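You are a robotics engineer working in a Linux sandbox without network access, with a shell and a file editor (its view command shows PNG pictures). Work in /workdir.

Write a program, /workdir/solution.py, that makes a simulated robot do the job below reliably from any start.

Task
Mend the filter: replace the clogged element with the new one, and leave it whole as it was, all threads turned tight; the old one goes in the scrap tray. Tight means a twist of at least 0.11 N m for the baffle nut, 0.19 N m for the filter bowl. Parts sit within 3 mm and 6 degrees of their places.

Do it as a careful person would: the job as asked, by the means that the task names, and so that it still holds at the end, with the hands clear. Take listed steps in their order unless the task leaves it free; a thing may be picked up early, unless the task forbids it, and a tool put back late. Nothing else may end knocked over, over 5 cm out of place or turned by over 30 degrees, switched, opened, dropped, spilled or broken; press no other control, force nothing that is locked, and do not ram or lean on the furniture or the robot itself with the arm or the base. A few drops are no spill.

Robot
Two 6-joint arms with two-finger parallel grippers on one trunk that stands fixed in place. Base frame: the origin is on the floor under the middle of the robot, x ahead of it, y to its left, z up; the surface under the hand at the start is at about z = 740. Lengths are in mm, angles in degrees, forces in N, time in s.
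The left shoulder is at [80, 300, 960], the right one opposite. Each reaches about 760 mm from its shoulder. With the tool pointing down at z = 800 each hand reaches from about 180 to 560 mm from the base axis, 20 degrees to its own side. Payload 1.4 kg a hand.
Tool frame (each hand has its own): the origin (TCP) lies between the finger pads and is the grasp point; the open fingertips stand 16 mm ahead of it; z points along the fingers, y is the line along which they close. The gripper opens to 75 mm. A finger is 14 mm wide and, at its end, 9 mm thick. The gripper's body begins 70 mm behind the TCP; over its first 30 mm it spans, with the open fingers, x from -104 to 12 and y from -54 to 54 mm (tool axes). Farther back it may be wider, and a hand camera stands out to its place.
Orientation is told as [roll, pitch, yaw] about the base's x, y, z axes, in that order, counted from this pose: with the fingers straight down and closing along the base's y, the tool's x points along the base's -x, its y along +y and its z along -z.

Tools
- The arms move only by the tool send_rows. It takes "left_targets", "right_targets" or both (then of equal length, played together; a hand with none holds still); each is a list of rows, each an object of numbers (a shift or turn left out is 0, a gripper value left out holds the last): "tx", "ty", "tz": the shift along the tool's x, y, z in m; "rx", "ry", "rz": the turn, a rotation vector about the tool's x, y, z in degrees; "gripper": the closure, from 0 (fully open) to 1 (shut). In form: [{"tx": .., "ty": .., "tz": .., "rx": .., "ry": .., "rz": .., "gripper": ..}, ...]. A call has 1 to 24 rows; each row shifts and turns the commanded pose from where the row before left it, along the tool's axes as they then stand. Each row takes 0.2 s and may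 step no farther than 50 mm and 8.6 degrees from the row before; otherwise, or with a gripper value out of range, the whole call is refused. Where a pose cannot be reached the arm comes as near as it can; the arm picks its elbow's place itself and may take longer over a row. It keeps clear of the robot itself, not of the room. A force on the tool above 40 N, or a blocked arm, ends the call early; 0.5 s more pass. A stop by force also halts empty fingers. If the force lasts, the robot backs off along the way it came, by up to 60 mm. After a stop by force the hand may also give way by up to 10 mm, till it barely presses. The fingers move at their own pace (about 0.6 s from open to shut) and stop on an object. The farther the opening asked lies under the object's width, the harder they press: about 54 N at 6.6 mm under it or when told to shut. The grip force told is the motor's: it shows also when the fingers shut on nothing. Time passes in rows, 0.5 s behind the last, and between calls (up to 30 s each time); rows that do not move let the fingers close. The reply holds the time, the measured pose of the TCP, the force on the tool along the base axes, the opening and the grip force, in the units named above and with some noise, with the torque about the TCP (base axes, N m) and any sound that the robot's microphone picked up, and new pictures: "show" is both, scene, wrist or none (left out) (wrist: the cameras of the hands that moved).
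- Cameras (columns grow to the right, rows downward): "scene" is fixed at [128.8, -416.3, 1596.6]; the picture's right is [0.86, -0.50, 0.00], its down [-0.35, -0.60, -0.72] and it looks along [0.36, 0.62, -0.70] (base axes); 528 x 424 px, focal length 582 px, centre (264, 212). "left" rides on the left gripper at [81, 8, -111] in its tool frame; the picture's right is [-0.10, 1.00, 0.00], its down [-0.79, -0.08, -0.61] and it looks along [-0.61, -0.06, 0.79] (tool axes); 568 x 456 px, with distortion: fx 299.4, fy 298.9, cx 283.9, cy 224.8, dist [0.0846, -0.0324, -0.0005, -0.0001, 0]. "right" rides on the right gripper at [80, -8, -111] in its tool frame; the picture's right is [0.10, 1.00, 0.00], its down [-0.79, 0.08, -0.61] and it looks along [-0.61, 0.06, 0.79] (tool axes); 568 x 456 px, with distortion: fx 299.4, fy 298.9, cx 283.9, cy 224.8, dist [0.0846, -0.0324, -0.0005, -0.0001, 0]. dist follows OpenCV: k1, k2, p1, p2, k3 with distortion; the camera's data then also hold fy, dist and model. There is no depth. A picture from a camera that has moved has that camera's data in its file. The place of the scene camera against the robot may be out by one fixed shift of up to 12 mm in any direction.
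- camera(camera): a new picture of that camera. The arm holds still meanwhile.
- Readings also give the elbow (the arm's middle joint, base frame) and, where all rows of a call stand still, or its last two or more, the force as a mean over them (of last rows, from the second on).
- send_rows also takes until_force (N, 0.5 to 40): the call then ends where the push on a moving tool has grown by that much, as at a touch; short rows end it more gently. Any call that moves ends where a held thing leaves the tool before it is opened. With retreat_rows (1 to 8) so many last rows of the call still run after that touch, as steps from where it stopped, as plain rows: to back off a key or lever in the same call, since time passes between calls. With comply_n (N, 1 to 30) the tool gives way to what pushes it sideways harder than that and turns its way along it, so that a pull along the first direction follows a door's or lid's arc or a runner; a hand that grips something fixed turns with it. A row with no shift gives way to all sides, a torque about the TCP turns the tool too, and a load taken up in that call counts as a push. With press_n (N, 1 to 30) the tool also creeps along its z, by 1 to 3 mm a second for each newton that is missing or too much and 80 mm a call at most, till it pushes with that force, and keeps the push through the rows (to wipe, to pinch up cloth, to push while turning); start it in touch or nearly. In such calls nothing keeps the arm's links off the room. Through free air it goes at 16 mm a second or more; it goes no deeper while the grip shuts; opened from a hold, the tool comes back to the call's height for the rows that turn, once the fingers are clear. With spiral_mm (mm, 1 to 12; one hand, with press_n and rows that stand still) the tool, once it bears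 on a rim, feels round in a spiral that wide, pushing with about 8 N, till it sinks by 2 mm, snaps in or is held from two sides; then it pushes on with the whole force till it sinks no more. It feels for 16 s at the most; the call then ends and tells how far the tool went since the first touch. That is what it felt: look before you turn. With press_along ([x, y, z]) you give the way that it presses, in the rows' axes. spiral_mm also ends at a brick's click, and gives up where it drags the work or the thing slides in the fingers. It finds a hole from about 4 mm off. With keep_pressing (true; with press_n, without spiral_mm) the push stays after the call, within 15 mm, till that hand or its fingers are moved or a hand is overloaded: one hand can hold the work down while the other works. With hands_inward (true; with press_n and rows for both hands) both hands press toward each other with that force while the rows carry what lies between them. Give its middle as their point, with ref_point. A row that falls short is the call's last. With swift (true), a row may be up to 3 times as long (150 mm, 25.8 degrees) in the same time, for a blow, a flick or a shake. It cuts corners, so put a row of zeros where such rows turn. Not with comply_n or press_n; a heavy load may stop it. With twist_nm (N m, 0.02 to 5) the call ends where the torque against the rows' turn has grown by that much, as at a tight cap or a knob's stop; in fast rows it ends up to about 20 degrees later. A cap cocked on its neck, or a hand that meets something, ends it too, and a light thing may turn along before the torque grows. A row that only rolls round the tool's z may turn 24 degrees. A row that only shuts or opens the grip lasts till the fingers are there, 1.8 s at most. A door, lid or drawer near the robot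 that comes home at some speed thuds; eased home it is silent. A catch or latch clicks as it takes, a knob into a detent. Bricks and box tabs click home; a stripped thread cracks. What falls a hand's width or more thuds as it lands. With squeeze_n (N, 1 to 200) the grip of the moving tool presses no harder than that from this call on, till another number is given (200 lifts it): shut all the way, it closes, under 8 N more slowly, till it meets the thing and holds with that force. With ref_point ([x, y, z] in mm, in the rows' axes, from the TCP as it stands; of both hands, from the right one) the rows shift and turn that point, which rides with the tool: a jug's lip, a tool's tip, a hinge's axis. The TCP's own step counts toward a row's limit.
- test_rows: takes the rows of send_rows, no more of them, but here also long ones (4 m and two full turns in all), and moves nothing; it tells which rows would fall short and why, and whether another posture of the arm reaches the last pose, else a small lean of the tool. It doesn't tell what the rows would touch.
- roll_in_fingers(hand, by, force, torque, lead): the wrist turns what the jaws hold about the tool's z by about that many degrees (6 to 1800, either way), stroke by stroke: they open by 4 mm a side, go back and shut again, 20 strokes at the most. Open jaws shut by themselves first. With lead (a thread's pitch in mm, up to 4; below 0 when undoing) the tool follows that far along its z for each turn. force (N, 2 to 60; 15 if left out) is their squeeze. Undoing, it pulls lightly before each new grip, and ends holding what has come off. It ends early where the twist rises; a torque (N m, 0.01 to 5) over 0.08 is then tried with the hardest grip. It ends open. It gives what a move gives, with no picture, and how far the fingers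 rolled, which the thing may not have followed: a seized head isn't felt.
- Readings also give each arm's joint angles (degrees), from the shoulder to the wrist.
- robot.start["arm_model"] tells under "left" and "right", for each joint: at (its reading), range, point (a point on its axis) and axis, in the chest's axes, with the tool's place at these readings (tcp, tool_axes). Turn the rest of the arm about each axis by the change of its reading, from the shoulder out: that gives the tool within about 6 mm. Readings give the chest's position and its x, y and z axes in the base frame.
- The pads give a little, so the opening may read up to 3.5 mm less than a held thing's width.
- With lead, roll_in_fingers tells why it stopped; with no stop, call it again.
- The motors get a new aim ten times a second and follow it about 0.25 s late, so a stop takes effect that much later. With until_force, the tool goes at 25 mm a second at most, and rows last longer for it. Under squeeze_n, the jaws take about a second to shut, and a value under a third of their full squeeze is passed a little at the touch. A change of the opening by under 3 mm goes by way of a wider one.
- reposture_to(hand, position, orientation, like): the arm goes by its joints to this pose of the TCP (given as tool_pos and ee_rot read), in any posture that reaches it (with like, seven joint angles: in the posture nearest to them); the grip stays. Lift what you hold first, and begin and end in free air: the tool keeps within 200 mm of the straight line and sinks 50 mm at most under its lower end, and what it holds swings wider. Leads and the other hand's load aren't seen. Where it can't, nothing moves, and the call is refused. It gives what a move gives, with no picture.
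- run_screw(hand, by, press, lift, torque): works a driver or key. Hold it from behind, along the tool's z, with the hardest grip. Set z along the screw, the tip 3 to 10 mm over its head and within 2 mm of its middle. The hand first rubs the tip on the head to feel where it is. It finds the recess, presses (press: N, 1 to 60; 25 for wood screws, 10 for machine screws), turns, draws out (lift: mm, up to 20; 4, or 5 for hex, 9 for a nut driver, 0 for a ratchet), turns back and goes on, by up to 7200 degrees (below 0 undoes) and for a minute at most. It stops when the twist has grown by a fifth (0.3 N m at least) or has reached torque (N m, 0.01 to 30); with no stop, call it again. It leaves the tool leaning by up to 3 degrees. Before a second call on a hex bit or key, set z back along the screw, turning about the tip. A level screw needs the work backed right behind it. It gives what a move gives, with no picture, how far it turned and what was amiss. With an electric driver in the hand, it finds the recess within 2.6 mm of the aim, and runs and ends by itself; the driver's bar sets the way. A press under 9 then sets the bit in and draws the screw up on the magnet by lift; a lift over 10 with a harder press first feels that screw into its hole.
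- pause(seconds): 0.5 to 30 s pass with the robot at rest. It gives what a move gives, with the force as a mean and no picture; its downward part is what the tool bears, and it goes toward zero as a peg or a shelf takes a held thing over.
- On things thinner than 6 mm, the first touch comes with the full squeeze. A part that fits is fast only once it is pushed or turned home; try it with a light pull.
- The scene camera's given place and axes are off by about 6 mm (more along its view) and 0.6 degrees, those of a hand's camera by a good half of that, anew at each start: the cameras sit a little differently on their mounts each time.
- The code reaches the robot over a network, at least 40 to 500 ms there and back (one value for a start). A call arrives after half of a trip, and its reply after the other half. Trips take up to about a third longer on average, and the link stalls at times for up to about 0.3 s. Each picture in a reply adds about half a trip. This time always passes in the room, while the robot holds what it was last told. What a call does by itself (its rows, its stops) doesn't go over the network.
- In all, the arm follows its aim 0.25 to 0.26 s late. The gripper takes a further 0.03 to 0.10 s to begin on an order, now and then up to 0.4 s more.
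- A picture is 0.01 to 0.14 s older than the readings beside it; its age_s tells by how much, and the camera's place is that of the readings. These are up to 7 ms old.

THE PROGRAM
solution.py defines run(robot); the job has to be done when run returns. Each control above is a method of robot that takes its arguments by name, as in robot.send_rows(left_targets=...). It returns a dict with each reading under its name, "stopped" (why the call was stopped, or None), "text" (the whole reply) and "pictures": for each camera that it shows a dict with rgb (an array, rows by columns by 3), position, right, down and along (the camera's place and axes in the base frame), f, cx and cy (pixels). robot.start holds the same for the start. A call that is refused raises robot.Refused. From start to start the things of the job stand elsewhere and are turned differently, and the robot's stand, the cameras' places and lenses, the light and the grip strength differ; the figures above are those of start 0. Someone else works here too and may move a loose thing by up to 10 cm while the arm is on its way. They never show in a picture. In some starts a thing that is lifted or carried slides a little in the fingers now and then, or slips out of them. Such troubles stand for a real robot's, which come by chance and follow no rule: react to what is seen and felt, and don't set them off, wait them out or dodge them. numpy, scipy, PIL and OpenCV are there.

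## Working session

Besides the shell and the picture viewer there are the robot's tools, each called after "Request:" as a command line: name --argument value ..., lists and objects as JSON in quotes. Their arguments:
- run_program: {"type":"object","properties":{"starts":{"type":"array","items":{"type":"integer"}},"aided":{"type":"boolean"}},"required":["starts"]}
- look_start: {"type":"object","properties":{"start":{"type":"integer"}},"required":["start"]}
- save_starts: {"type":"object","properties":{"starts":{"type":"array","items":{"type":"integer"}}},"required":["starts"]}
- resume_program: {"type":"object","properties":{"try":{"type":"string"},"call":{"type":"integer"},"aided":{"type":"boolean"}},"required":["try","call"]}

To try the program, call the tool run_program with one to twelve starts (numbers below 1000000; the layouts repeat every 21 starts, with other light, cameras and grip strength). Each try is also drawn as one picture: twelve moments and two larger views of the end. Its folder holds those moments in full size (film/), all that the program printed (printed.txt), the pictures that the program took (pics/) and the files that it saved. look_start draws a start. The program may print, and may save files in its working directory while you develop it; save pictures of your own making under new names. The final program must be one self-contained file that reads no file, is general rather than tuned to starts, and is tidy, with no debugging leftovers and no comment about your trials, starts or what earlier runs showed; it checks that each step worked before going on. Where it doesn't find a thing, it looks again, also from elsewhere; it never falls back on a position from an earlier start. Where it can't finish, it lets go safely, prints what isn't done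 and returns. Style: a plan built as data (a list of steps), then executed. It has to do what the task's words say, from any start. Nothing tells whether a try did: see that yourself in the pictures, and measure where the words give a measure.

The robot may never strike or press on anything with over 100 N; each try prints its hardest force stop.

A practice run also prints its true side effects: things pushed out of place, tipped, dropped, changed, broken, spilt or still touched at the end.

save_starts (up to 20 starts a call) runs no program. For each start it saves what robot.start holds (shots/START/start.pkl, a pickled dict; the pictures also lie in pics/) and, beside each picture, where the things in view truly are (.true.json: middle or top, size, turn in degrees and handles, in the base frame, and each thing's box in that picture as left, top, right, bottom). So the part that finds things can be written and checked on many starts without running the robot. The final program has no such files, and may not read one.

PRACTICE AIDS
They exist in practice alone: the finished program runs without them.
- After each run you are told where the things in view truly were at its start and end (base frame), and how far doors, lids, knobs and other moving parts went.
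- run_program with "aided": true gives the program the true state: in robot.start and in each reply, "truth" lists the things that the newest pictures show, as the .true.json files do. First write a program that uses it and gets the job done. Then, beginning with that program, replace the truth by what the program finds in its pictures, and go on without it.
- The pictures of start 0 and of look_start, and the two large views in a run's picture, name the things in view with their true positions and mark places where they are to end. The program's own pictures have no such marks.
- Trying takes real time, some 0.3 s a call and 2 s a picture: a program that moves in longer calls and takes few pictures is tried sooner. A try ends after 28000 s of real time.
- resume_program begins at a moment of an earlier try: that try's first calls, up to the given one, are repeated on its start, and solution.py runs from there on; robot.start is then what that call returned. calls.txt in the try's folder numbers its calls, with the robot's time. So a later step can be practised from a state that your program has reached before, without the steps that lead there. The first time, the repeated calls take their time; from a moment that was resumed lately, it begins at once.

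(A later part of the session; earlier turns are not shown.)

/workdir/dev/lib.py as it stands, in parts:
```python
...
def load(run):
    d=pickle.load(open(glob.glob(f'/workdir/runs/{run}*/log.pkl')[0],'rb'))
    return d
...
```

```bash
cd /workdir && cat runs/013_start3/printed.txt | cut -c1-170
```

```text
Q [43.66 38.51 76.24 34.22 90.21  2.95] [43.7, 38.5, 0.0, 76.2, 34.3, 90.2, 3.0]
arrive     t=437.1 dq=[0. 0. 0. 0. 0. 0.] lead=[-0.19 -1.86  0.09 -1.02  0.14  0.69] F=[0.8, -0.8, -1.0]
pause      t=438.2 dq=[ 0.03  0.01 -0.13  0.12  0.07  0.11] lead=[-0.22 -1.87  0.22 -1.14  0.08  0.58] F=[0.7, -1.2, -0.9]
pause      t=439.3 dq=[ 0.02 -0.04 -0.03  0.07  0.06  0.1 ] lead=[-0.21 -1.82  0.12 -1.09  0.08  0.59] F=[1.3, -2.1, -0.5]
pause      t=440.4 dq=[ 0.   -0.13  0.12 -0.08  0.06  0.09] lead=[-0.2  -1.73 -0.03 -0.94  0.09  0.61] F=[0.5, -2.2, -0.8]
joint 1
aim 0.0    t=441.4 dq=[ 0.11  0.14 -0.08  0.04 -0.05 -0.08] lead=[-0.11 -0.14  0.08 -0.04  0.05  0.08] F=[-0.5, 0.2, -0.7]
aim 0.6    t=442.4 dq=[ 0.07  0.24 -0.22  0.17 -0.08 -0.1 ] lead=[-0.07  0.36  0.22 -0.17  0.08  0.1 ] F=[0.1, 0.3, 0.1]
aim 0.9    t=444.0 dq=[ 0.1   0.22 -0.13  0.11 -0.06 -0.08] lead=[-0.1   0.68  0.13 -0.11  0.06  0.08] F=[-0.1, 0.3, 1.3]
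aim 1.2    t=445.0 dq=[ 0.1   0.12  0.1  -0.02  0.04 -0.08] lead=[-0.1   1.08 -0.1   0.02 -0.04  0.08] F=[-0.9, 0.0, 0.4]
aim 1.5    t=446.0 dq=[ 0.15  0.12  0.12 -0.04  0.06 -0.04] lead=[-0.15  1.38 -0.12  0.04 -0.06  0.04] F=[-0.2, 0.5, 0.1]
aim 1.8    t=447.0 dq=[ 0.08  0.55  0.04  0.02  0.01 -0.09] lead=[-0.08  1.25 -0.04 -0.02 -0.01  0.09] F=[-0.1, 1.1, 0.4]
aim 2.1    t=448.0 dq=[ 0.06  0.88  0.08 -0.05 -0.02 -0.09] lead=[-0.06  1.22 -0.08  0.05  0.02  0.09] F=[0.0, 0.1, 0.4]
aim 2.4    t=449.2 dq=[ 0.09  1.23 -0.06  0.03 -0.02 -0.06] lead=[-0.09  1.17  0.06 -0.03  0.02  0.06] F=[-0.4, 0.0, 1.0]
pause      t=450.3 dq=[ 0.08  1.31 -0.2   0.19 -0.03 -0.06] lead=[-0.08  1.09  0.2  -0.19  0.03  0.06] F=[0.1, 0.3, -0.2]
pause      t=451.4 dq=[ 0.08  1.3  -0.16  0.16 -0.08 -0.15] lead=[-0.08  1.1   0.16 -0.16  0.08  0.15] F=[0.0, 0.4, -0.5]
aim 0.6    t=452.4 dq=[ 0.08  1.17 -0.08  0.11 -0.07 -0.15] lead=[-0.08 -0.57  0.08 -0.11  0.07  0.15] F=[0.3, -0.5, -0.5]
aim -0.3   t=453.4 dq=[ 0.07  1.06  0.01  0.03 -0.02 -0.07] lead=[-0.07 -1.36 -0.01 -0.03  0.02  0.07] F=[2.4, -1.6, 0.6]
aim -0.6   t=454.4 dq=[ 0.05  1.03  0.01  0.06 -0.04 -0.1 ] lead=[-0.05 -1.63 -0.01 -0.06  0.04  0.1 ] F=[0.7, -0.9, -0.8]
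aim -0.9   t=455.7 dq=[ 0.07  0.76 -0.08  0.13 -0.01 -0.08] lead=[-0.07 -1.66  0.08 -0.13  0.01  0.08] F=[1.1, 0.6, -1.0]
aim -1.2   t=456.7 dq=[ 0.1   0.45  0.01  0.05  0.02 -0.07] lead=[-0.1  -1.65 -0.01 -0.05 -0.02  0.07] F=[1.1, -1.5, 0.7]
aim -1.5   t=457.9 dq=[ 0.09  0.1  -0.06  0.07  0.04 -0.09] lead=[-0.09 -1.6   0.06 -0.07 -0.04  0.09] F=[1.1, -0.3, -0.6]
aim -1.8   t=459.1 dq=[ 0.09 -0.09 -0.04  0.13  0.04 -0.09] lead=[-0.09 -1.71  0.04 -0.13 -0.04  0.09] F=[1.9, -0.7, -0.3]
aim -2.1   t=460.2 dq=[ 0.07 -0.37 -0.12  0.18 -0.05 -0.12] lead=[-0.07 -1.73  0.12 -0.18  0.05  0.12] F=[1.1, -1.6, -0.6]
pause      t=461.4 dq=[ 0.05 -0.35 -0.17  0.22 -0.06 -0.14] lead=[-0.05 -1.75  0.17 -0.22  0.06  0.14] F=[0.3, -0.8, 0.2]
pause      t=462.5 dq=[ 0.05 -0.44 -0.    0.05 -0.06 -0.14] lead=[-0.05 -1.66  0.   -0.05  0.06  0.14] F=[0.2, -0.2, -1.3]
aim 0.6    t=463.5 dq=[ 0.08 -0.25 -0.12  0.16 -0.05 -0.11] lead=[-0.08  0.85  0.12 -0.16  0.05  0.11] F=[-0.7, 1.4, 0.3]
aim 2.4    t=464.6 dq=[ 0.08  1.51 -0.05  0.04 -0.09 -0.14] lead=[-0.08  0.89  0.05 -0.04  0.09  0.14] F=[-1.2, 0.2, 0.1]
pause      t=465.7 dq=[ 0.14  1.5  -0.01  0.02  0.04 -0.09] lead=[-0.14  0.9   0.01 -0.02 -0.04  0.09] F=[-1.3, 0.9, -0.5]
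pause      t=466.8 dq=[ 0.13  1.52 -0.04  0.03  0.04 -0.1 ] lead=[-0.13  0.88  0.04 -0.03 -0.04  0.1 ] F=[-1.7, 1.6, -0.1]
joint 3
aim 0.0    t=467.9 dq=[-0.   -0.   -0.13  0.13 -0.1  -0.  ] lead=[ 0.    0.    0.13 -0.13  0.1   0.  ] F=[-0.1, 0.5, -0.6]
aim 0.4    t=469.1 dq=[-0.03 -0.01 -0.09  0.1  -0.11 -0.02] lead=[0.03 0.01 0.09 0.3  0.11 0.02] F=[-0.3, 1.3, -0.3]
aim 0.6    t=470.1 dq=[ 0.01 -0.02 -0.09  0.1  -0.1   0.01] lead=[-0.01  0.02  0.09  0.5   0.1  -0.01] F=[0.8, 0.3, -0.4]
aim 0.8    t=471.3 dq=[ 0.08 -0.05 -0.04  0.39 -0.02 -0.01] lead=[-0.08  0.05  0.04  0.41  0.02  0.01] F=[0.5, 0.1, -0.2]
aim 1.0    t=472.3 dq=[ 0.11 -0.06 -0.01  0.38 -0.01  0.02] lead=[-0.11  0.06  0.01  0.62  0.01 -0.02] F=[-0.1, 0.8, 0.4]
aim 1.2    t=473.3 dq=[ 0.03 -0.01 -0.09  0.8  -0.07 -0.04] lead=[-0.03  0.01  0.09  0.4   0.07  0.04] F=[0.0, -0.1, 0.0]
aim 1.4    t=474.4 dq=[ 0.09 -0.02 -0.1   0.82 -0.09 -0.08] lead=[-0.09  0.02  0.1   0.58  0.09  0.08] F=[0.1, -0.1, 0.2]
aim 1.6    t=475.4 dq=[ 0.03 -0.01 -0.13  1.34 -0.09 -0.03] lead=[-0.03  0.01  0.13  0.26  0.09  0.03] F=[0.4, 0.1, -0.1]
pause      t=476.5 dq=[ 0.07 -0.02 -0.08  1.31 -0.07  0.01] lead=[-0.07  0.02  0.08  0.29  0.07 -0.01] F=[-0.7, 0.1, -0.2]
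pause      t=477.6 dq=[-0.01 -0.01 -0.13  1.34 -0.07  0.02] lead=[ 0.01  0.01  0.13  0.26  0.07 -0.02] F=[0.4, 1.0, 0.0]
aim 0.4    t=478.8 dq=[ 0.03 -0.06  0.01  1.15 -0.09 -0.03] lead=[-0.03  0.06 -0.01 -0.75  0.09  0.03] F=[-1.0, 1.4, 0.4]
aim -0.2   t=479.8 dq=[-0.01 -0.03 -0.06  1.19 -0.06  0.02] lead=[ 0.01  0.03  0.06 -1.39  0.06 -0.02] F=[-1.9, 0.5, -1.3]
aim -0.4   t=481.1 dq=[ 0.02  0.01 -0.13  0.43 -0.01  0.02] lead=[-0.02 -0.01  0.13 -0.83  0.01 -0.02] F=[-0.5, 0.7, 0.1]
aim -0.6   t=482.1 dq=[ 0.06 -0.06 -0.08  0.15  0.03  0.05] lead=[-0.06  0.06  0.08 -0.75 -0.03 -0.05] F=[-1.2, -0.3, -0.9]
aim -0.8   t=483.1 dq=[ 0.03 -0.09 -0.04 -0.08 -0.07  0.02] lead=[-0.03  0.09  0.04 -0.72  0.07 -0.02] F=[-0.8, 0.3, -0.4]
aim -1.0   t=484.3 dq=[ 0.04  0.02 -0.17 -0.25 -0.11 -0.07] lead=[-0.04 -0.02  0.17 -0.75  0.11  0.07] F=[-0.2, 0.1, -0.7]
aim -1.2   t=485.3 dq=[ 0.05  0.03 -0.2  -0.24 -0.11 -0.06] lead=[-0.05 -0.03  0.2  -0.96  0.11  0.06] F=[0.1, 0.5, -0.2]
aim -1.4   t=486.3 dq=[ 0.02 -0.01 -0.17 -0.52 -0.05 -0.  ] lead=[-0.02  0.01  0.17 -0.88  0.05  0.  ] F=[0.6, -0.7, 0.8]
pause      t=487.4 dq=[ 0.04 -0.01 -0.17 -0.53 -0.04  0.01] lead=[-0.04  0.01  0.17 -0.87  0.04 -0.01] F=[-0.2, 0.8, -0.1]
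pause      t=488.6 dq=[ 0.05  0.01 -0.2  -0.52 -0.04  0.02] lead=[-0.05 -0.01  0.2  -0.88  0.04 -0.02] F=[-0.4, 0.3, 0.4]
aim 0.4    t=489.6 dq=[ 0.02 -0.08 -0.04 -0.49 -0.06 -0.  ] lead=[-0.02  0.08  0.04  0.89  0.06  0.  ] F=[0.0, 0.1, 0.5]
aim 1.6    t=490.7 dq=[-0.01 -0.08  0.    0.67 -0.04  0.01] lead=[ 0.01  0.08 -0.    0.93  0.04 -0.01] F=[-0.3, 0.2, -0.8]
pause      t=491.8 dq=[ 0.07 -0.   -0.1   1.01  0.04 -0.  ] lead=[-0.07  0.    0.1   0.59 -0.04  0.  ] F=[0.9, 0.2, 0.1]
pause      t=492.9 dq=[ 0.07 -0.03 -0.05  0.99  0.04 -0.  ] lead=[-0.07  0.03  0.05  0.61 -0.04  0.  ] F=[0.8, -1.0, 0.1]
joint 4
aim 0.0    t=493.9 dq=[-0.05  0.04 -0.03 -0.01 -0.12 -0.05] lead=[ 0.05 -0.04  0.03  0.01  0.12  0.05] F=[0.2, -0.6, -0.1]
aim 0.4    t=495.0 dq=[ 0.01  0.02 -0.01 -0.01  0.    0.01] lead=[-0.01 -0.02  0.01  0.01  0.4  -0.01] F=[-0.2, 1.2, -1.4]
aim 0.6    t=496.0 dq=[-0.04  0.03 -0.03  0.    0.08 -0.04] lead=[ 0.04 -0.03  0.03 -0.    0.52  0.04] F=[-0.5, 0.7, -0.7]
aim 0.8    t=497.7 dq=[-0.09  0.04 -0.11  0.09  0.2   0.01] lead=[ 0.09 -0.04  0.11 -0.09  0.6  -0.01] F=[-0.2, 1.0, -0.7]
aim 1.0    t=498.7 dq=[-0.06  0.06 -0.18  0.14  0.42  0.03] lead=[ 0.06 -0.06  0.18 -0.14  0.58 -0.03] F=[-0.4, -0.2, -0.4]
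aim 1.2    t=499.7 dq=[-0.06  0.02 -0.09  0.1   0.52  0.04] lead=[ 0.06 -0.02  0.09 -0.1   0.68 -0.04] F=[-0.5, 0.9, 0.1]
aim 1.4    t=500.7 dq=[-0.04  0.04 -0.13  0.13  0.83  0.06] lead=[ 0.04 -0.04  0.13 -0.13  0.57 -0.06] F=[-0.5, 0.2, -0.4]
aim 1.6    t=501.8 dq=[-0.04  0.04 -0.13  0.13  0.83  0.06] lead=[ 0.04 -0.04  0.13 -0.13  0.77 -0.06] F=[-0.3, -0.4, 0.0]
pause      t=502.9 dq=[-0.04  0.04 -0.13  0.13  0.83  0.06] lead=[ 0.04 -0.04  0.13 -0.13  0.77 -0.06] F=[-0.1, 0.5, 0.0]
pause      t=504.0 dq=[-0.02  0.07 -0.13  0.12  1.09 -0.02] lead=[ 0.02 -0.07  0.13 -0.12  0.51  0.02] F=[-1.1, -0.3, -0.4]
aim 0.4    t=505.0 dq=[-0.01 -0.04  0.06 -0.07  0.9  -0.01] lead=[ 0.01  0.04 -0.06  0.07 -0.5   0.01] F=[1.0, -0.7, 0.1]
aim -0.2   t=506.6 dq=[-0.08 -0.01  0.03 -0.02  0.11  0.01] lead=[ 0.08  0.01 -0.03  0.02 -0.31 -0.01] F=[0.3, 0.2, 0.6]
aim -0.4   t=507.6 dq=[-0.04 -0.01  0.04 -0.03 -0.02 -0.04] lead=[ 0.04  0.01 -0.04  0.03 -0.38  0.04] F=[-0.1, -1.2, 0.7]
aim -0.6   t=509.3 dq=[-0.04 -0.02  0.06 -0.05 -0.22 -0.04] lead=[ 0.04  0.02 -0.06  0.05 -0.38  0.04] F=[1.5, -0.7, -0.1]
aim -0.8   t=510.9 dq=[-0.03 -0.03  0.1  -0.09 -0.41 -0.03] lead=[ 0.03  0.03 -0.1   0.09 -0.39  0.03] F=[0.4, -0.2, -1.2]
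aim -1.0   t=512.1 dq=[ 0.    0.04 -0.09  0.12 -0.5   0.  ] lead=[-0.   -0.04  0.09 -0.12 -0.5  -0.  ] F=[1.0, -0.3, 0.3]
aim -1.2   t=513.3 dq=[-0.03  0.02 -0.05  0.09 -0.72 -0.02] lead=[ 0.03 -0.02  0.05 -0.09 -0.48  0.02] F=[1.6, 0.4, 0.7]
aim -1.4   t=514.3 dq=[-0.03  0.02  0.    0.03 -0.92 -0.02] lead=[ 0.03 -0.02 -0.   -0.03 -0.48  0.02] F=[0.4, -0.5, 0.1]
pause      t=515.4 dq=[-0.08  0.02  0.01  0.02 -1.04 -0.07] lead=[ 0.08 -0.02 -0.01 -0.02 -0.36  0.07] F=[0.5, -0.7, -0.7]
pause      t=516.5 dq=[-0.09  0.01  0.03  0.01 -1.1   0.01] lead=[ 0.09 -0.01 -0.03 -0.01 -0.3  -0.01] F=[0.1, -0.7, -0.2]
aim 0.4    t=517.5 dq=[-0.01 -0.01  0.06  0.04 -0.21 -0.  ] lead=[ 0.01  0.01 -0.06 -0.04  0.61  0.  ] F=[-0.8, 0.2, 0.1]
aim 1.6    t=518.6 dq=[ 0.03  0.02  0.08 -0.06  1.01  0.02] lead=[-0.03 -0.02 -0.08  0.06  0.59 -0.02] F=[0.3, 1.2, -0.5]
pause      t=519.7 dq=[ 0.03  0.04  0.06 -0.03  1.21  0.02] lead=[-0.03 -0.04 -0.06  0.03  0.39 -0.02] F=[0.4, 0.0, 0.7]
pause      t=520.8 dq=[ 0.04  0.05  0.02 -0.    1.22  0.03] lead=[-0.04 -0.05 -0.02  0.    0.38 -0.03] F=[0.1, -0.1, -0.2]
Q [ 48.62  56.46  41.16  73.7  119.55  79.01] [48.6, 56.5, 0.0, 41.1, 73.7, 119.5, 79.0]
arrive     t=526.7 dq=[0. 0. 0. 0. 0. 0.] lead=[ 0.27  2.11 -2.7   1.73  0.64  0.69] F=[-3.3, 3.3, -0.9]
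pause      t=527.8 dq=[-0.01  0.35 -0.81  0.81 -0.03  0.34] lead=[ 0.28  1.76 -1.89  0.92  0.67  0.34] F=[-2.1, 2.5, -0.9]
pause      t=528.9 dq=[-0.01  0.18 -0.49  0.55 -0.05  0.29] lead=[ 0.28  1.92 -2.21  1.18  0.69  0.39] F=[-2.6, 4.3, -0.7]
pause      t=530.0 dq=[-0.    0.21 -0.55  0.58 -0.05  0.3 ] lead=[ 0.27  1.89 -2.15  1.15  0.69  0.39] F=[-1.5, 2.9, -1.3]
joint 1
aim 0.0    t=531.1 dq=[-0.09  0.11 -0.34  0.23  0.    0.01] lead=[ 0.09 -0.11  0.34 -0.23 -0.   -0.01] F=[0.0, 0.6, -1.1]
aim 0.6    t=532.1 dq=[-0.14  0.07 -0.2   0.11 -0.01 -0.05] lead=[ 0.14  0.53  0.2  -0.11  0.01  0.05] F=[0.5, -1.4, 0.0]
aim 0.9    t=533.1 dq=[-0.08  0.12  0.39  0.04 -0.03  0.04] lead=[ 0.08  0.78 -0.39 -0.04  0.03 -0.04] F=[-0.6, 1.1, -0.2]
aim 1.2    t=534.1 dq=[-0.12  0.19  0.28  0.04 -0.03 -0.01] lead=[ 0.12  1.01 -0.28 -0.04  0.03  0.01] F=[-0.5, -0.3, 0.9]
aim 1.5    t=535.1 dq=[-0.05  0.48  0.63 -0.15  0.03 -0.  ] lead=[ 0.05  1.02 -0.63  0.15 -0.03  0.  ] F=[-3.0, 3.2, -0.5]
aim 1.8    t=536.2 dq=[-0.07  0.61  0.37 -0.03  0.03 -0.02] lead=[ 0.07  1.19 -0.37  0.03 -0.03  0.02] F=[1.6, -1.1, -0.6]
aim 2.1    t=537.2 dq=[-0.09  0.78  0.36 -0.01 -0.05 -0.04] lead=[ 0.09  1.32 -0.36  0.01  0.05  0.04] F=[-2.4, 1.8, -0.7]
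aim 2.4    t=538.2 dq=[-0.06  1.    0.04  0.21 -0.03  0.05] lead=[ 0.06  1.4  -0.04 -0.21  0.03 -0.05] F=[-0.4, -0.3, -0.3]
pause      t=539.3 dq=[-0.06  0.97  0.17  0.12 -0.03  0.06] lead=[ 0.06  1.43 -0.17 -0.12  0.03 -0.06] F=[-0.5, -0.2, 1.2]
pause      t=540.5 dq=[-0.07  0.86  0.4  -0.07 -0.04 -0.06] lead=[ 0.07  1.54 -0.4   0.07  0.04  0.06] F=[-0.1, 1.5, 0.5]
aim 0.6    t=542.1 dq=[-0.08  0.79  0.34  0.   -0.05 -0.02] lead=[ 0.08 -0.19 -0.34 -0.    0.05  0.02] F=[0.3, -0.9, 0.1]
aim -0.3   t=543.1 dq=[-0.04  0.75  0.33  0.05  0.06  0.01] lead=[ 0.04 -1.05 -0.33 -0.05 -0.06 -0.01] F=[0.8, 0.0, 0.2]
aim -0.6   t=544.1 dq=[-0.02  0.68  0.38 -0.03  0.04 -0.02] lead=[ 0.02 -1.28 -0.38  0.03 -0.04  0.02] F=[1.3, -1.7, -1.1]
aim -0.9   t=545.4 dq=[-0.07  0.58  0.22  0.09  0.02  0.03] lead=[ 0.07 -1.48 -0.22 -0.09 -0.02 -0.03] F=[0.1, 0.0, -1.2]
aim -1.2   t=547.0 dq=[-0.03  0.12  0.2   0.12  0.06  0.02] lead=[ 0.03 -1.32 -0.2  -0.12 -0.06 -0.02] F=[0.2, -1.7, -0.3]
aim -1.5   t=548.2 dq=[-0.15  0.01  0.35 -0.02 -0.06 -0.05] lead=[ 0.15 -1.51 -0.35  0.02  0.06  0.05] F=[0.7, 0.0, -1.2]
aim -1.8   t=549.2 dq=[-0.12 -0.55  0.35  0.01 -0.03 -0.02] lead=[ 0.12 -1.25 -0.35 -0.01  0.03  0.02] F=[2.0, -2.2, -0.3]
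aim -2.1   t=550.2 dq=[-0.13 -0.48  0.21  0.14 -0.01  0.08] lead=[ 0.13 -1.62 -0.21 -0.14  0.01 -0.08] F=[0.9, 0.1, -0.1]
pause      t=551.3 dq=[-0.16 -0.65  0.49 -0.1  -0.03 -0.01] lead=[ 0.16 -1.45 -0.49  0.1   0.03  0.01] F=[0.9, -0.9, -0.4]
pause      t=552.5 dq=[-0.17 -0.62  0.38 -0.03 -0.04 -0.02] lead=[ 0.17 -1.48 -0.38  0.03  0.04  0.02] F=[0.5, -0.7, -1.1]
aim 0.6    t=553.5 dq=[-0.05 -0.43  0.36 -0.01 -0.01 -0.  ] lead=[ 0.05  1.03 -0.36  0.01  0.01  0.  ] F=[-0.7, -0.1, -0.5]
aim 2.4    t=554.7 dq=[-0.11  0.74  0.89 -0.35 -0.03 -0.06] lead=[ 0.11  1.66 -0.89  0.35  0.03  0.06] F=[-1.5, 0.9, 0.6]
pause      t=555.8 dq=[-0.03  1.    0.94 -0.38  0.01 -0.02] lead=[ 0.03  1.4  -0.94  0.38 -0.01  0.02] F=[-0.7, 1.0, -0.5]
pause      t=556.9 dq=[-0.01  1.23  0.49 -0.05  0.03  0.04] lead=[ 0.01  1.17 -0.49  0.05 -0.03 -0.04] F=[-0.7, 1.5, -0.4]
aim 0.0    t=558.8 dq=[-0.05 -0.02 -0.   -0.   -0.01 -0.06] lead=[0.05 0.02 0.   0.   0.01 0.06] F=[-0.1, 0.0, 0.0]
aim 0.6    t=559.9 dq=[-0.01  0.02 -0.02 -0.01 -0.   -0.01] lead=[0.01 0.58 0.02 0.01 0.   0.01] F=[-1.2, 0.6, 0.3]
aim 0.9    t=561.0 dq=[-0.04  0.28 -0.4   0.34 -0.07 -0.1 ] lead=[ 0.04  0.62  0.4  -0.34  0.07  0.1 ] F=[-2.1, 3.0, -0.4]
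aim 1.2    t=562.2 dq=[-0.02  0.27 -0.16  0.24 -0.05 -0.01] lead=[ 0.02  0.93  0.16 -0.24  0.05  0.01] F=[-2.7, 3.2, -0.5]
aim 1.5    t=563.9 dq=[ 0.01  0.78 -0.3   0.28  0.01 -0.04] lead=[-0.01  0.72  0.3  -0.28 -0.01  0.04] F=[-1.4, 1.6, -0.5]
aim 1.8    t=564.9 dq=[-0.    0.78 -0.27  0.25  0.01 -0.06] lead=[ 0.    1.02  0.27 -0.25 -0.01  0.06] F=[0.6, -0.3, 0.9]
aim 2.1    t=565.9 dq=[-0.03  0.81  0.36  0.05 -0.02 -0.02] lead=[ 0.03  1.29 -0.36 -0.05  0.02  0.02] F=[0.5, -0.5, -0.4]
aim 2.4    t=567.1 dq=[ 0.    1.51  0.31  0.11 -0.    0.  ] lead=[-0.    0.89 -0.31 -0.11  0.   -0.  ] F=[-2.6, 2.8, 0.3]
pause      t=568.2 dq=[-0.02  1.37  0.56 -0.12 -0.02 -0.08] lead=[ 0.02  1.03 -0.56  0.12  0.02  0.08] F=[-2.0, 3.3, -0.3]
pause      t=569.4 dq=[-0.    1.37  0.57 -0.13 -0.02 -0.06] lead=[ 0.    1.03 -0.57  0.13  0.02  0.06] F=[-1.8, 3.0, 0.1]
aim 0.6    t=570.6 dq=[-0.05  1.28  0.51 -0.06 -0.03 -0.05] lead=[ 0.05 -0.68 -0.51  0.06  0.03  0.05] F=[-0.4, 0.8, -1.0]
aim -0.3   t=571.8 dq=[-0.05  1.12  0.37  0.01 -0.07  0.01] lead=[ 0.05 -1.42 -0.37 -0.01  0.07 -0.01] F=[1.1, -1.6, -0.4]
aim -0.6   t=573.0 dq=[-0.05  0.75  0.2   0.08 -0.05 -0.05] lead=[ 0.05 -1.35 -0.2  -0.08  0.05  0.05] F=[0.3, -0.4, -1.6]
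aim -0.9   t=574.0 dq=[-0.07  0.6   0.43 -0.12 -0.07 -0.13] lead=[ 0.07 -1.5  -0.43  0.12  0.07  0.13] F=[0.7, 0.1, -1.9]
aim -1.2   t=575.4 dq=[-0.05  0.2   0.46 -0.05 -0.01 -0.  ] lead=[ 0.05 -1.4  -0.46  0.05  0.01  0.  ] F=[0.8, -1.0, 0.2]
aim -1.5   t=576.6 dq=[-0.04 -0.15  0.48 -0.05 -0.06  0.02] lead=[ 0.04 -1.35 -0.48  0.05  0.06 -0.02] F=[-0.2, 0.9, -1.1]
aim -1.8   t=577.7 dq=[-0.03 -0.48  0.5  -0.09 -0.01  0.03] lead=[ 0.03 -1.32 -0.5   0.09  0.01 -0.03] F=[-0.3, 0.8, 0.2]
aim -2.1   t=579.0 dq=[-0.04 -0.88  0.68 -0.28 -0.07 -0.1 ] lead=[ 0.04 -1.22 -0.68  0.28  0.07  0.1 ] F=[-1.1, 1.4, -0.2]
pause      t=580.1 dq=[ 0.03 -0.85  0.48 -0.19  0.02 -0.09] lead=[-0.03 -1.25 -0.48  0.19 -0.02  0.09] F=[-0.6, 1.3, -0.8]
pause      t=581.2 dq=[ 0.04 -0.67  0.07  0.1   0.03  0.04] lead=[-0.04 -1.43 -0.07 -0.1  -0.03 -0.04] F=[1.1, -1.1, -0.6]
```

View /workdir/dev/z.png

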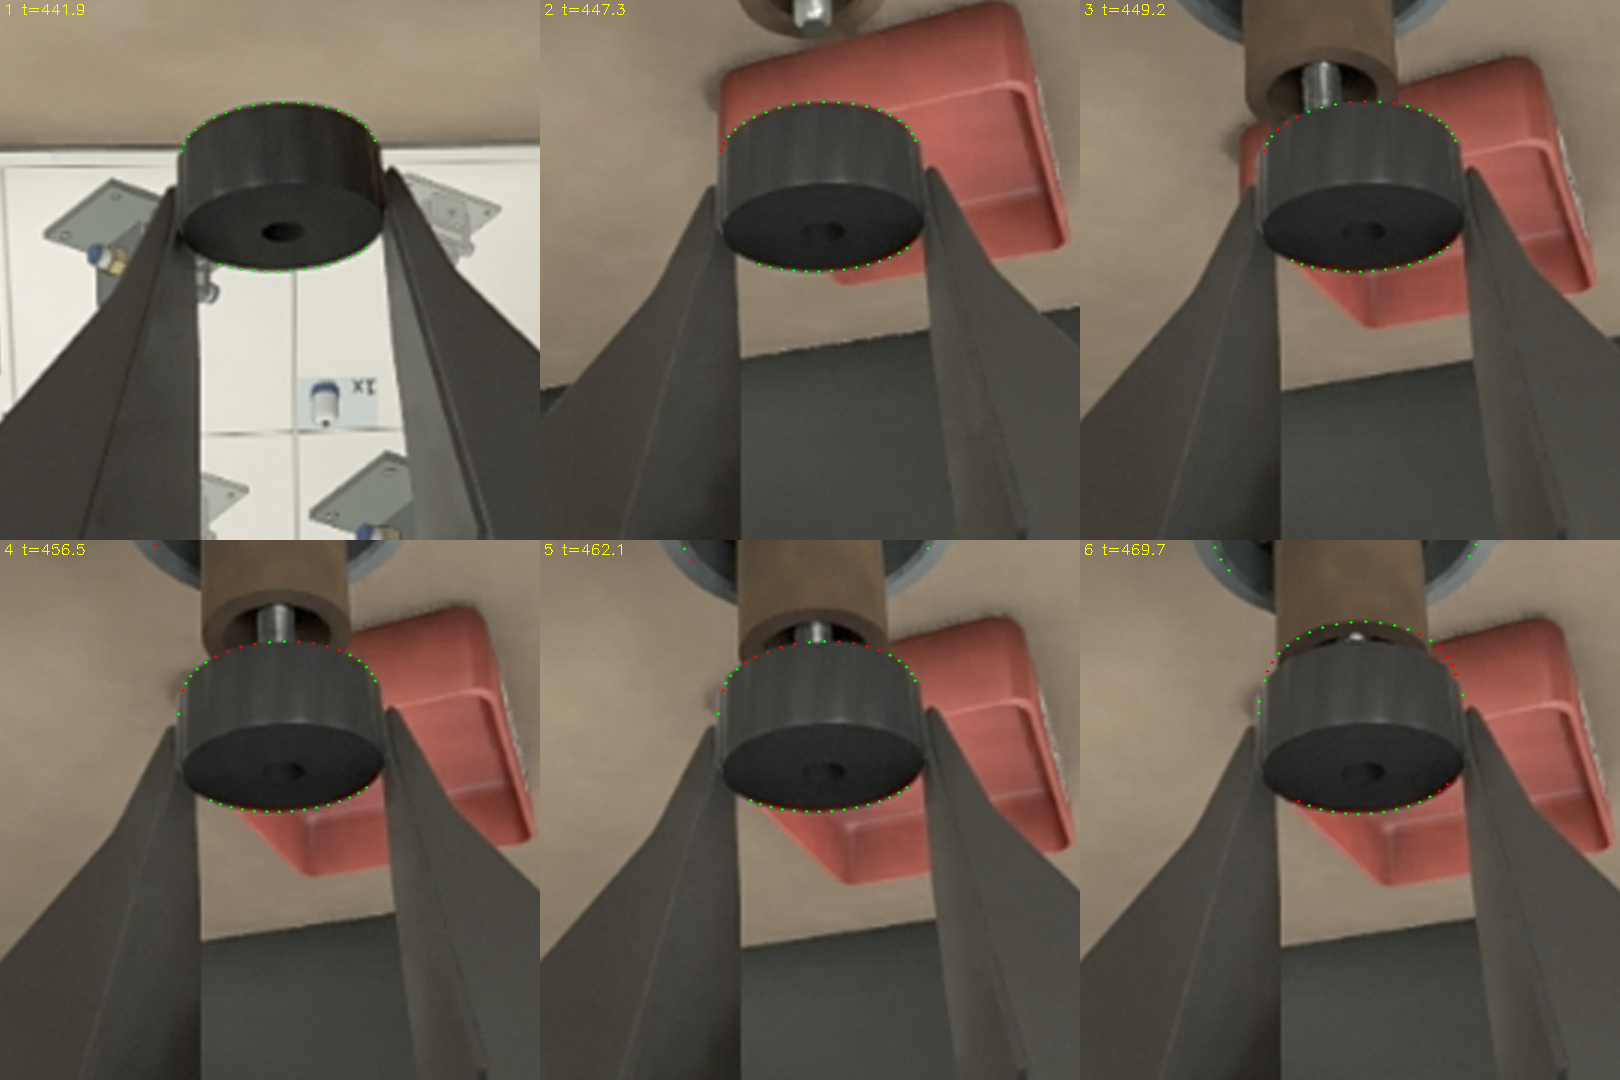

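```bash
cd /workdir && cat > dev/t.py <<'E'
import sys,time;sys.path.insert(0,'/workdir/dev')
from lib import *
d=load('013');L=d['log']
J=np.array([np.delete(l['reply']['left_joint angles'],2) for l in L]);Q=np.array([l['q'] for l in L])
print('J-Q',(J-Q).mean(0),(J-Q).std(0))
for i,l in enumerate(L):
    if 22<i<40 or 58<i<80: print(f"{l['reply']['time']:.1f}",J[i],l['aim']-J[i],l['reply']['left_tool_pos'],l['reply']['left_ee_rot'])
E
python3 dev/t.py
```

```text
J-Q [-0.01  0.01 -0.02 -0.01 -0.02 -0.  ] [0.03 0.06 0.13 0.09 0.05 0.04]
469.1 [43.8 39.9 76.2 34.3 90.2  3. ] [-0.   -0.    0.12  0.27  0.1  -0.06] [431.7, -58.5, 878.1] [-1.5, -29.6, -40.4]
470.1 [43.8 39.9 76.2 34.3 90.2  2.9] [-0.   -0.    0.12  0.47  0.1   0.04] [431.5, -58.7, 878.1] [-1.5, -29.6, -40.4]
471.3 [43.9 39.9 76.2 34.6 90.2  2.9] [-0.1  -0.    0.12  0.37  0.1   0.04] [430.2, -58.1, 877.7] [-1.4, -29.3, -40.5]
472.3 [43.9 39.9 76.2 34.6 90.3  2.9] [-0.1  -0.    0.12  0.57  0.    0.04] [430.0, -58.2, 877.7] [-1.4, -29.3, -40.5]
473.3 [43.8 39.9 76.2 35.  90.2  2.9] [-0.   -0.    0.12  0.37  0.1   0.04] [429.4, -56.8, 877.1] [-1.4, -28.9, -40.5]
474.4 [43.9 39.9 76.2 35.  90.3  2.9] [-0.1  -0.    0.12  0.57  0.    0.04] [429.0, -57.2, 877.2] [-1.4, -28.9, -40.6]
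475.4 [43.8 39.9 76.2 35.4 90.2  2.9] [-0.   -0.    0.12  0.37  0.1   0.04] [427.9, -55.5, 876.6] [-1.4, -28.4, -40.5]
478.8 [43.8 39.9 76.2 35.4 90.2  2.9] [-0.   -0.    0.12 -0.83  0.1   0.04] [428.0, -55.6, 876.5] [-1.4, -28.5, -40.5]
479.8 [43.8 39.9 76.2 35.4 90.2  2.9] [-0.   -0.    0.12 -1.43  0.1   0.04] [428.4, -55.4, 876.6] [-1.4, -28.5, -40.4]
481.1 [43.8 39.9 76.2 34.5 90.2  2.9] [-0.   -0.    0.12 -0.73  0.1   0.04] [430.8, -57.8, 877.7] [-1.4, -29.3, -40.4]
482.1 [43.8 39.9 76.2 34.3 90.2  2.9] [-0.   -0.    0.12 -0.73  0.1   0.04] [431.3, -58.7, 878.4] [-1.4, -29.6, -40.4]
483.1 [43.8 39.9 76.2 34.1 90.2  2.9] [-0.   -0.    0.12 -0.73  0.1   0.04] [431.8, -59.2, 878.7] [-1.5, -29.8, -40.4]
484.3 [43.9 39.9 76.2 33.9 90.2  3. ] [-0.1  -0.    0.12 -0.73  0.1  -0.06] [432.6, -60.1, 878.8] [-1.5, -30.0, -40.5]
485.3 [43.9 39.9 76.2 33.9 90.3  2.9] [-0.1  -0.    0.12 -0.93  0.    0.04] [432.6, -60.2, 878.8] [-1.5, -30.0, -40.5]
486.3 [43.8 39.9 76.2 33.6 90.2  3. ] [-0.   -0.    0.12 -0.83  0.1  -0.06] [433.6, -60.7, 879.4] [-1.5, -30.3, -40.4]
489.6 [43.8 39.9 76.2 33.8 90.2  2.9] [-0.   -0.    0.12  0.77  0.1   0.04] [433.1, -60.2, 879.2] [-1.5, -30.2, -40.4]
490.7 [43.8 39.9 76.2 34.9 90.2  2.9] [-0.   -0.    0.12  0.87  0.1   0.04] [429.8, -56.6, 877.3] [-1.4, -29.0, -40.4]
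523.4 [43.7 38.6 76.2 34.3 90.2  2.9] [-0.06 -0.16  0.07 -0.03 -0.01  0.03] [433.3, -59.2, 889.6] [-1.5, -30.9, -40.3]
526.7 [ 48.6  56.5  41.1  73.7 119.5  79. ] [ 0.29  2.06 -2.64  1.73  0.69  0.69] [436.4, -59.8, 894.4] [-3.7, -30.5, 33.7]
531.1 [ 48.5  56.7  40.3  74.4 119.5  79.3] [ 0.12 -0.03  0.31 -0.12 -0.    0.  ] [436.7, -59.1, 895.5] [-3.6, -30.4, 34.0]
532.1 [ 48.5  56.8  40.3  74.4 119.5  79.3] [ 0.12  0.47  0.31 -0.12 -0.    0.  ] [437.0, -58.8, 895.2] [-3.6, -30.4, 34.0]
533.1 [ 48.5  56.8  41.   74.3 119.5  79.3] [ 0.12  0.77 -0.39 -0.02 -0.    0.  ] [435.3, -57.9, 891.9] [-3.0, -30.3, 33.7]
534.1 [ 48.5  56.8  40.9  74.3 119.5  79.3] [ 0.12  1.07 -0.29 -0.02 -0.    0.  ] [435.7, -57.8, 891.8] [-3.0, -30.3, 33.7]
535.1 [ 48.6  57.3  41.   74.3 119.5  79.3] [ 0.02  0.87 -0.39 -0.02 -0.    0.  ] [434.9, -57.5, 887.8] [-2.5, -30.3, 33.4]
536.2 [ 48.5  57.3  40.9  74.3 119.5  79.3] [ 0.12  1.17 -0.29 -0.02 -0.    0.  ] [435.2, -57.6, 887.9] [-2.5, -30.3, 33.4]
537.2 [ 48.5  57.5  41.   74.2 119.5  79.3] [ 0.12  1.27 -0.39  0.08 -0.    0.  ] [435.0, -57.4, 886.4] [-2.3, -30.2, 33.3]
538.2 [ 48.6  57.6  40.9  74.3 119.5  79.3] [ 0.02  1.47 -0.29 -0.02 -0.    0.  ] [434.9, -57.6, 885.9] [-2.2, -30.2, 33.3]
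542.1 [ 48.5  57.5  40.9  74.3 119.5  79.3] [ 0.12 -0.23 -0.29 -0.02 -0.    0.  ] [434.9, -57.5, 886.4] [-2.3, -30.2, 33.3]
543.1 [ 48.6  57.4  41.   74.3 119.5  79.3] [ 0.02 -1.03 -0.39 -0.02 -0.    0.  ] [434.8, -57.5, 886.8] [-2.3, -30.3, 33.3]
544.1 [ 48.6  57.4  40.8  74.3 119.5  79.3] [ 0.02 -1.33 -0.19 -0.02 -0.    0.  ] [434.8, -57.8, 887.2] [-2.4, -30.3, 33.3]
545.4 [ 48.5  57.2  41.   74.2 119.5  79.3] [ 0.12 -1.43 -0.39  0.08 -0.    0.  ] [435.3, -57.7, 888.8] [-2.6, -30.3, 33.5]
547.0 [ 48.6  56.7  41.1  74.2 119.5  79.3] [ 0.02 -1.23 -0.49  0.08 -0.    0.  ] [435.4, -58.3, 892.9] [-3.1, -30.4, 33.7]
548.2 [ 48.4  56.6  41.1  74.2 119.5  79.3] [ 0.22 -1.43 -0.49  0.08 -0.    0.  ] [436.0, -57.8, 893.1] [-3.2, -30.3, 33.8]
549.2 [ 48.5  56.1  41.1  74.2 119.5  79.3] [ 0.12 -1.23 -0.49  0.08 -0.    0.  ] [436.2, -58.3, 897.9] [-3.8, -30.4, 34.1]
550.2 [ 48.5  56.   41.1  74.2 119.5  79.3] [ 0.12 -1.43 -0.49  0.08 -0.    0.  ] [436.3, -58.2, 898.0] [-3.8, -30.4, 34.2]
553.5 [ 48.6  56.2  41.1  74.1 119.5  79.3] [ 0.02  1.07 -0.49  0.18 -0.    0.  ] [435.8, -58.7, 896.9] [-3.7, -30.4, 34.0]
554.7 [ 48.5  57.5  41.3  74.1 119.5  79.3] [ 0.12  1.57 -0.69  0.18 -0.    0.  ] [434.8, -56.8, 884.3] [-2.1, -30.2, 33.2]
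557.8 [ 48.5  57.8  41.2  74.1 119.5  79.3] [ 0.11  0.11 -0.1   0.13  0.03  0.05] [434.5, -56.8, 882.3] [-1.8, -30.2, 33.1]
```

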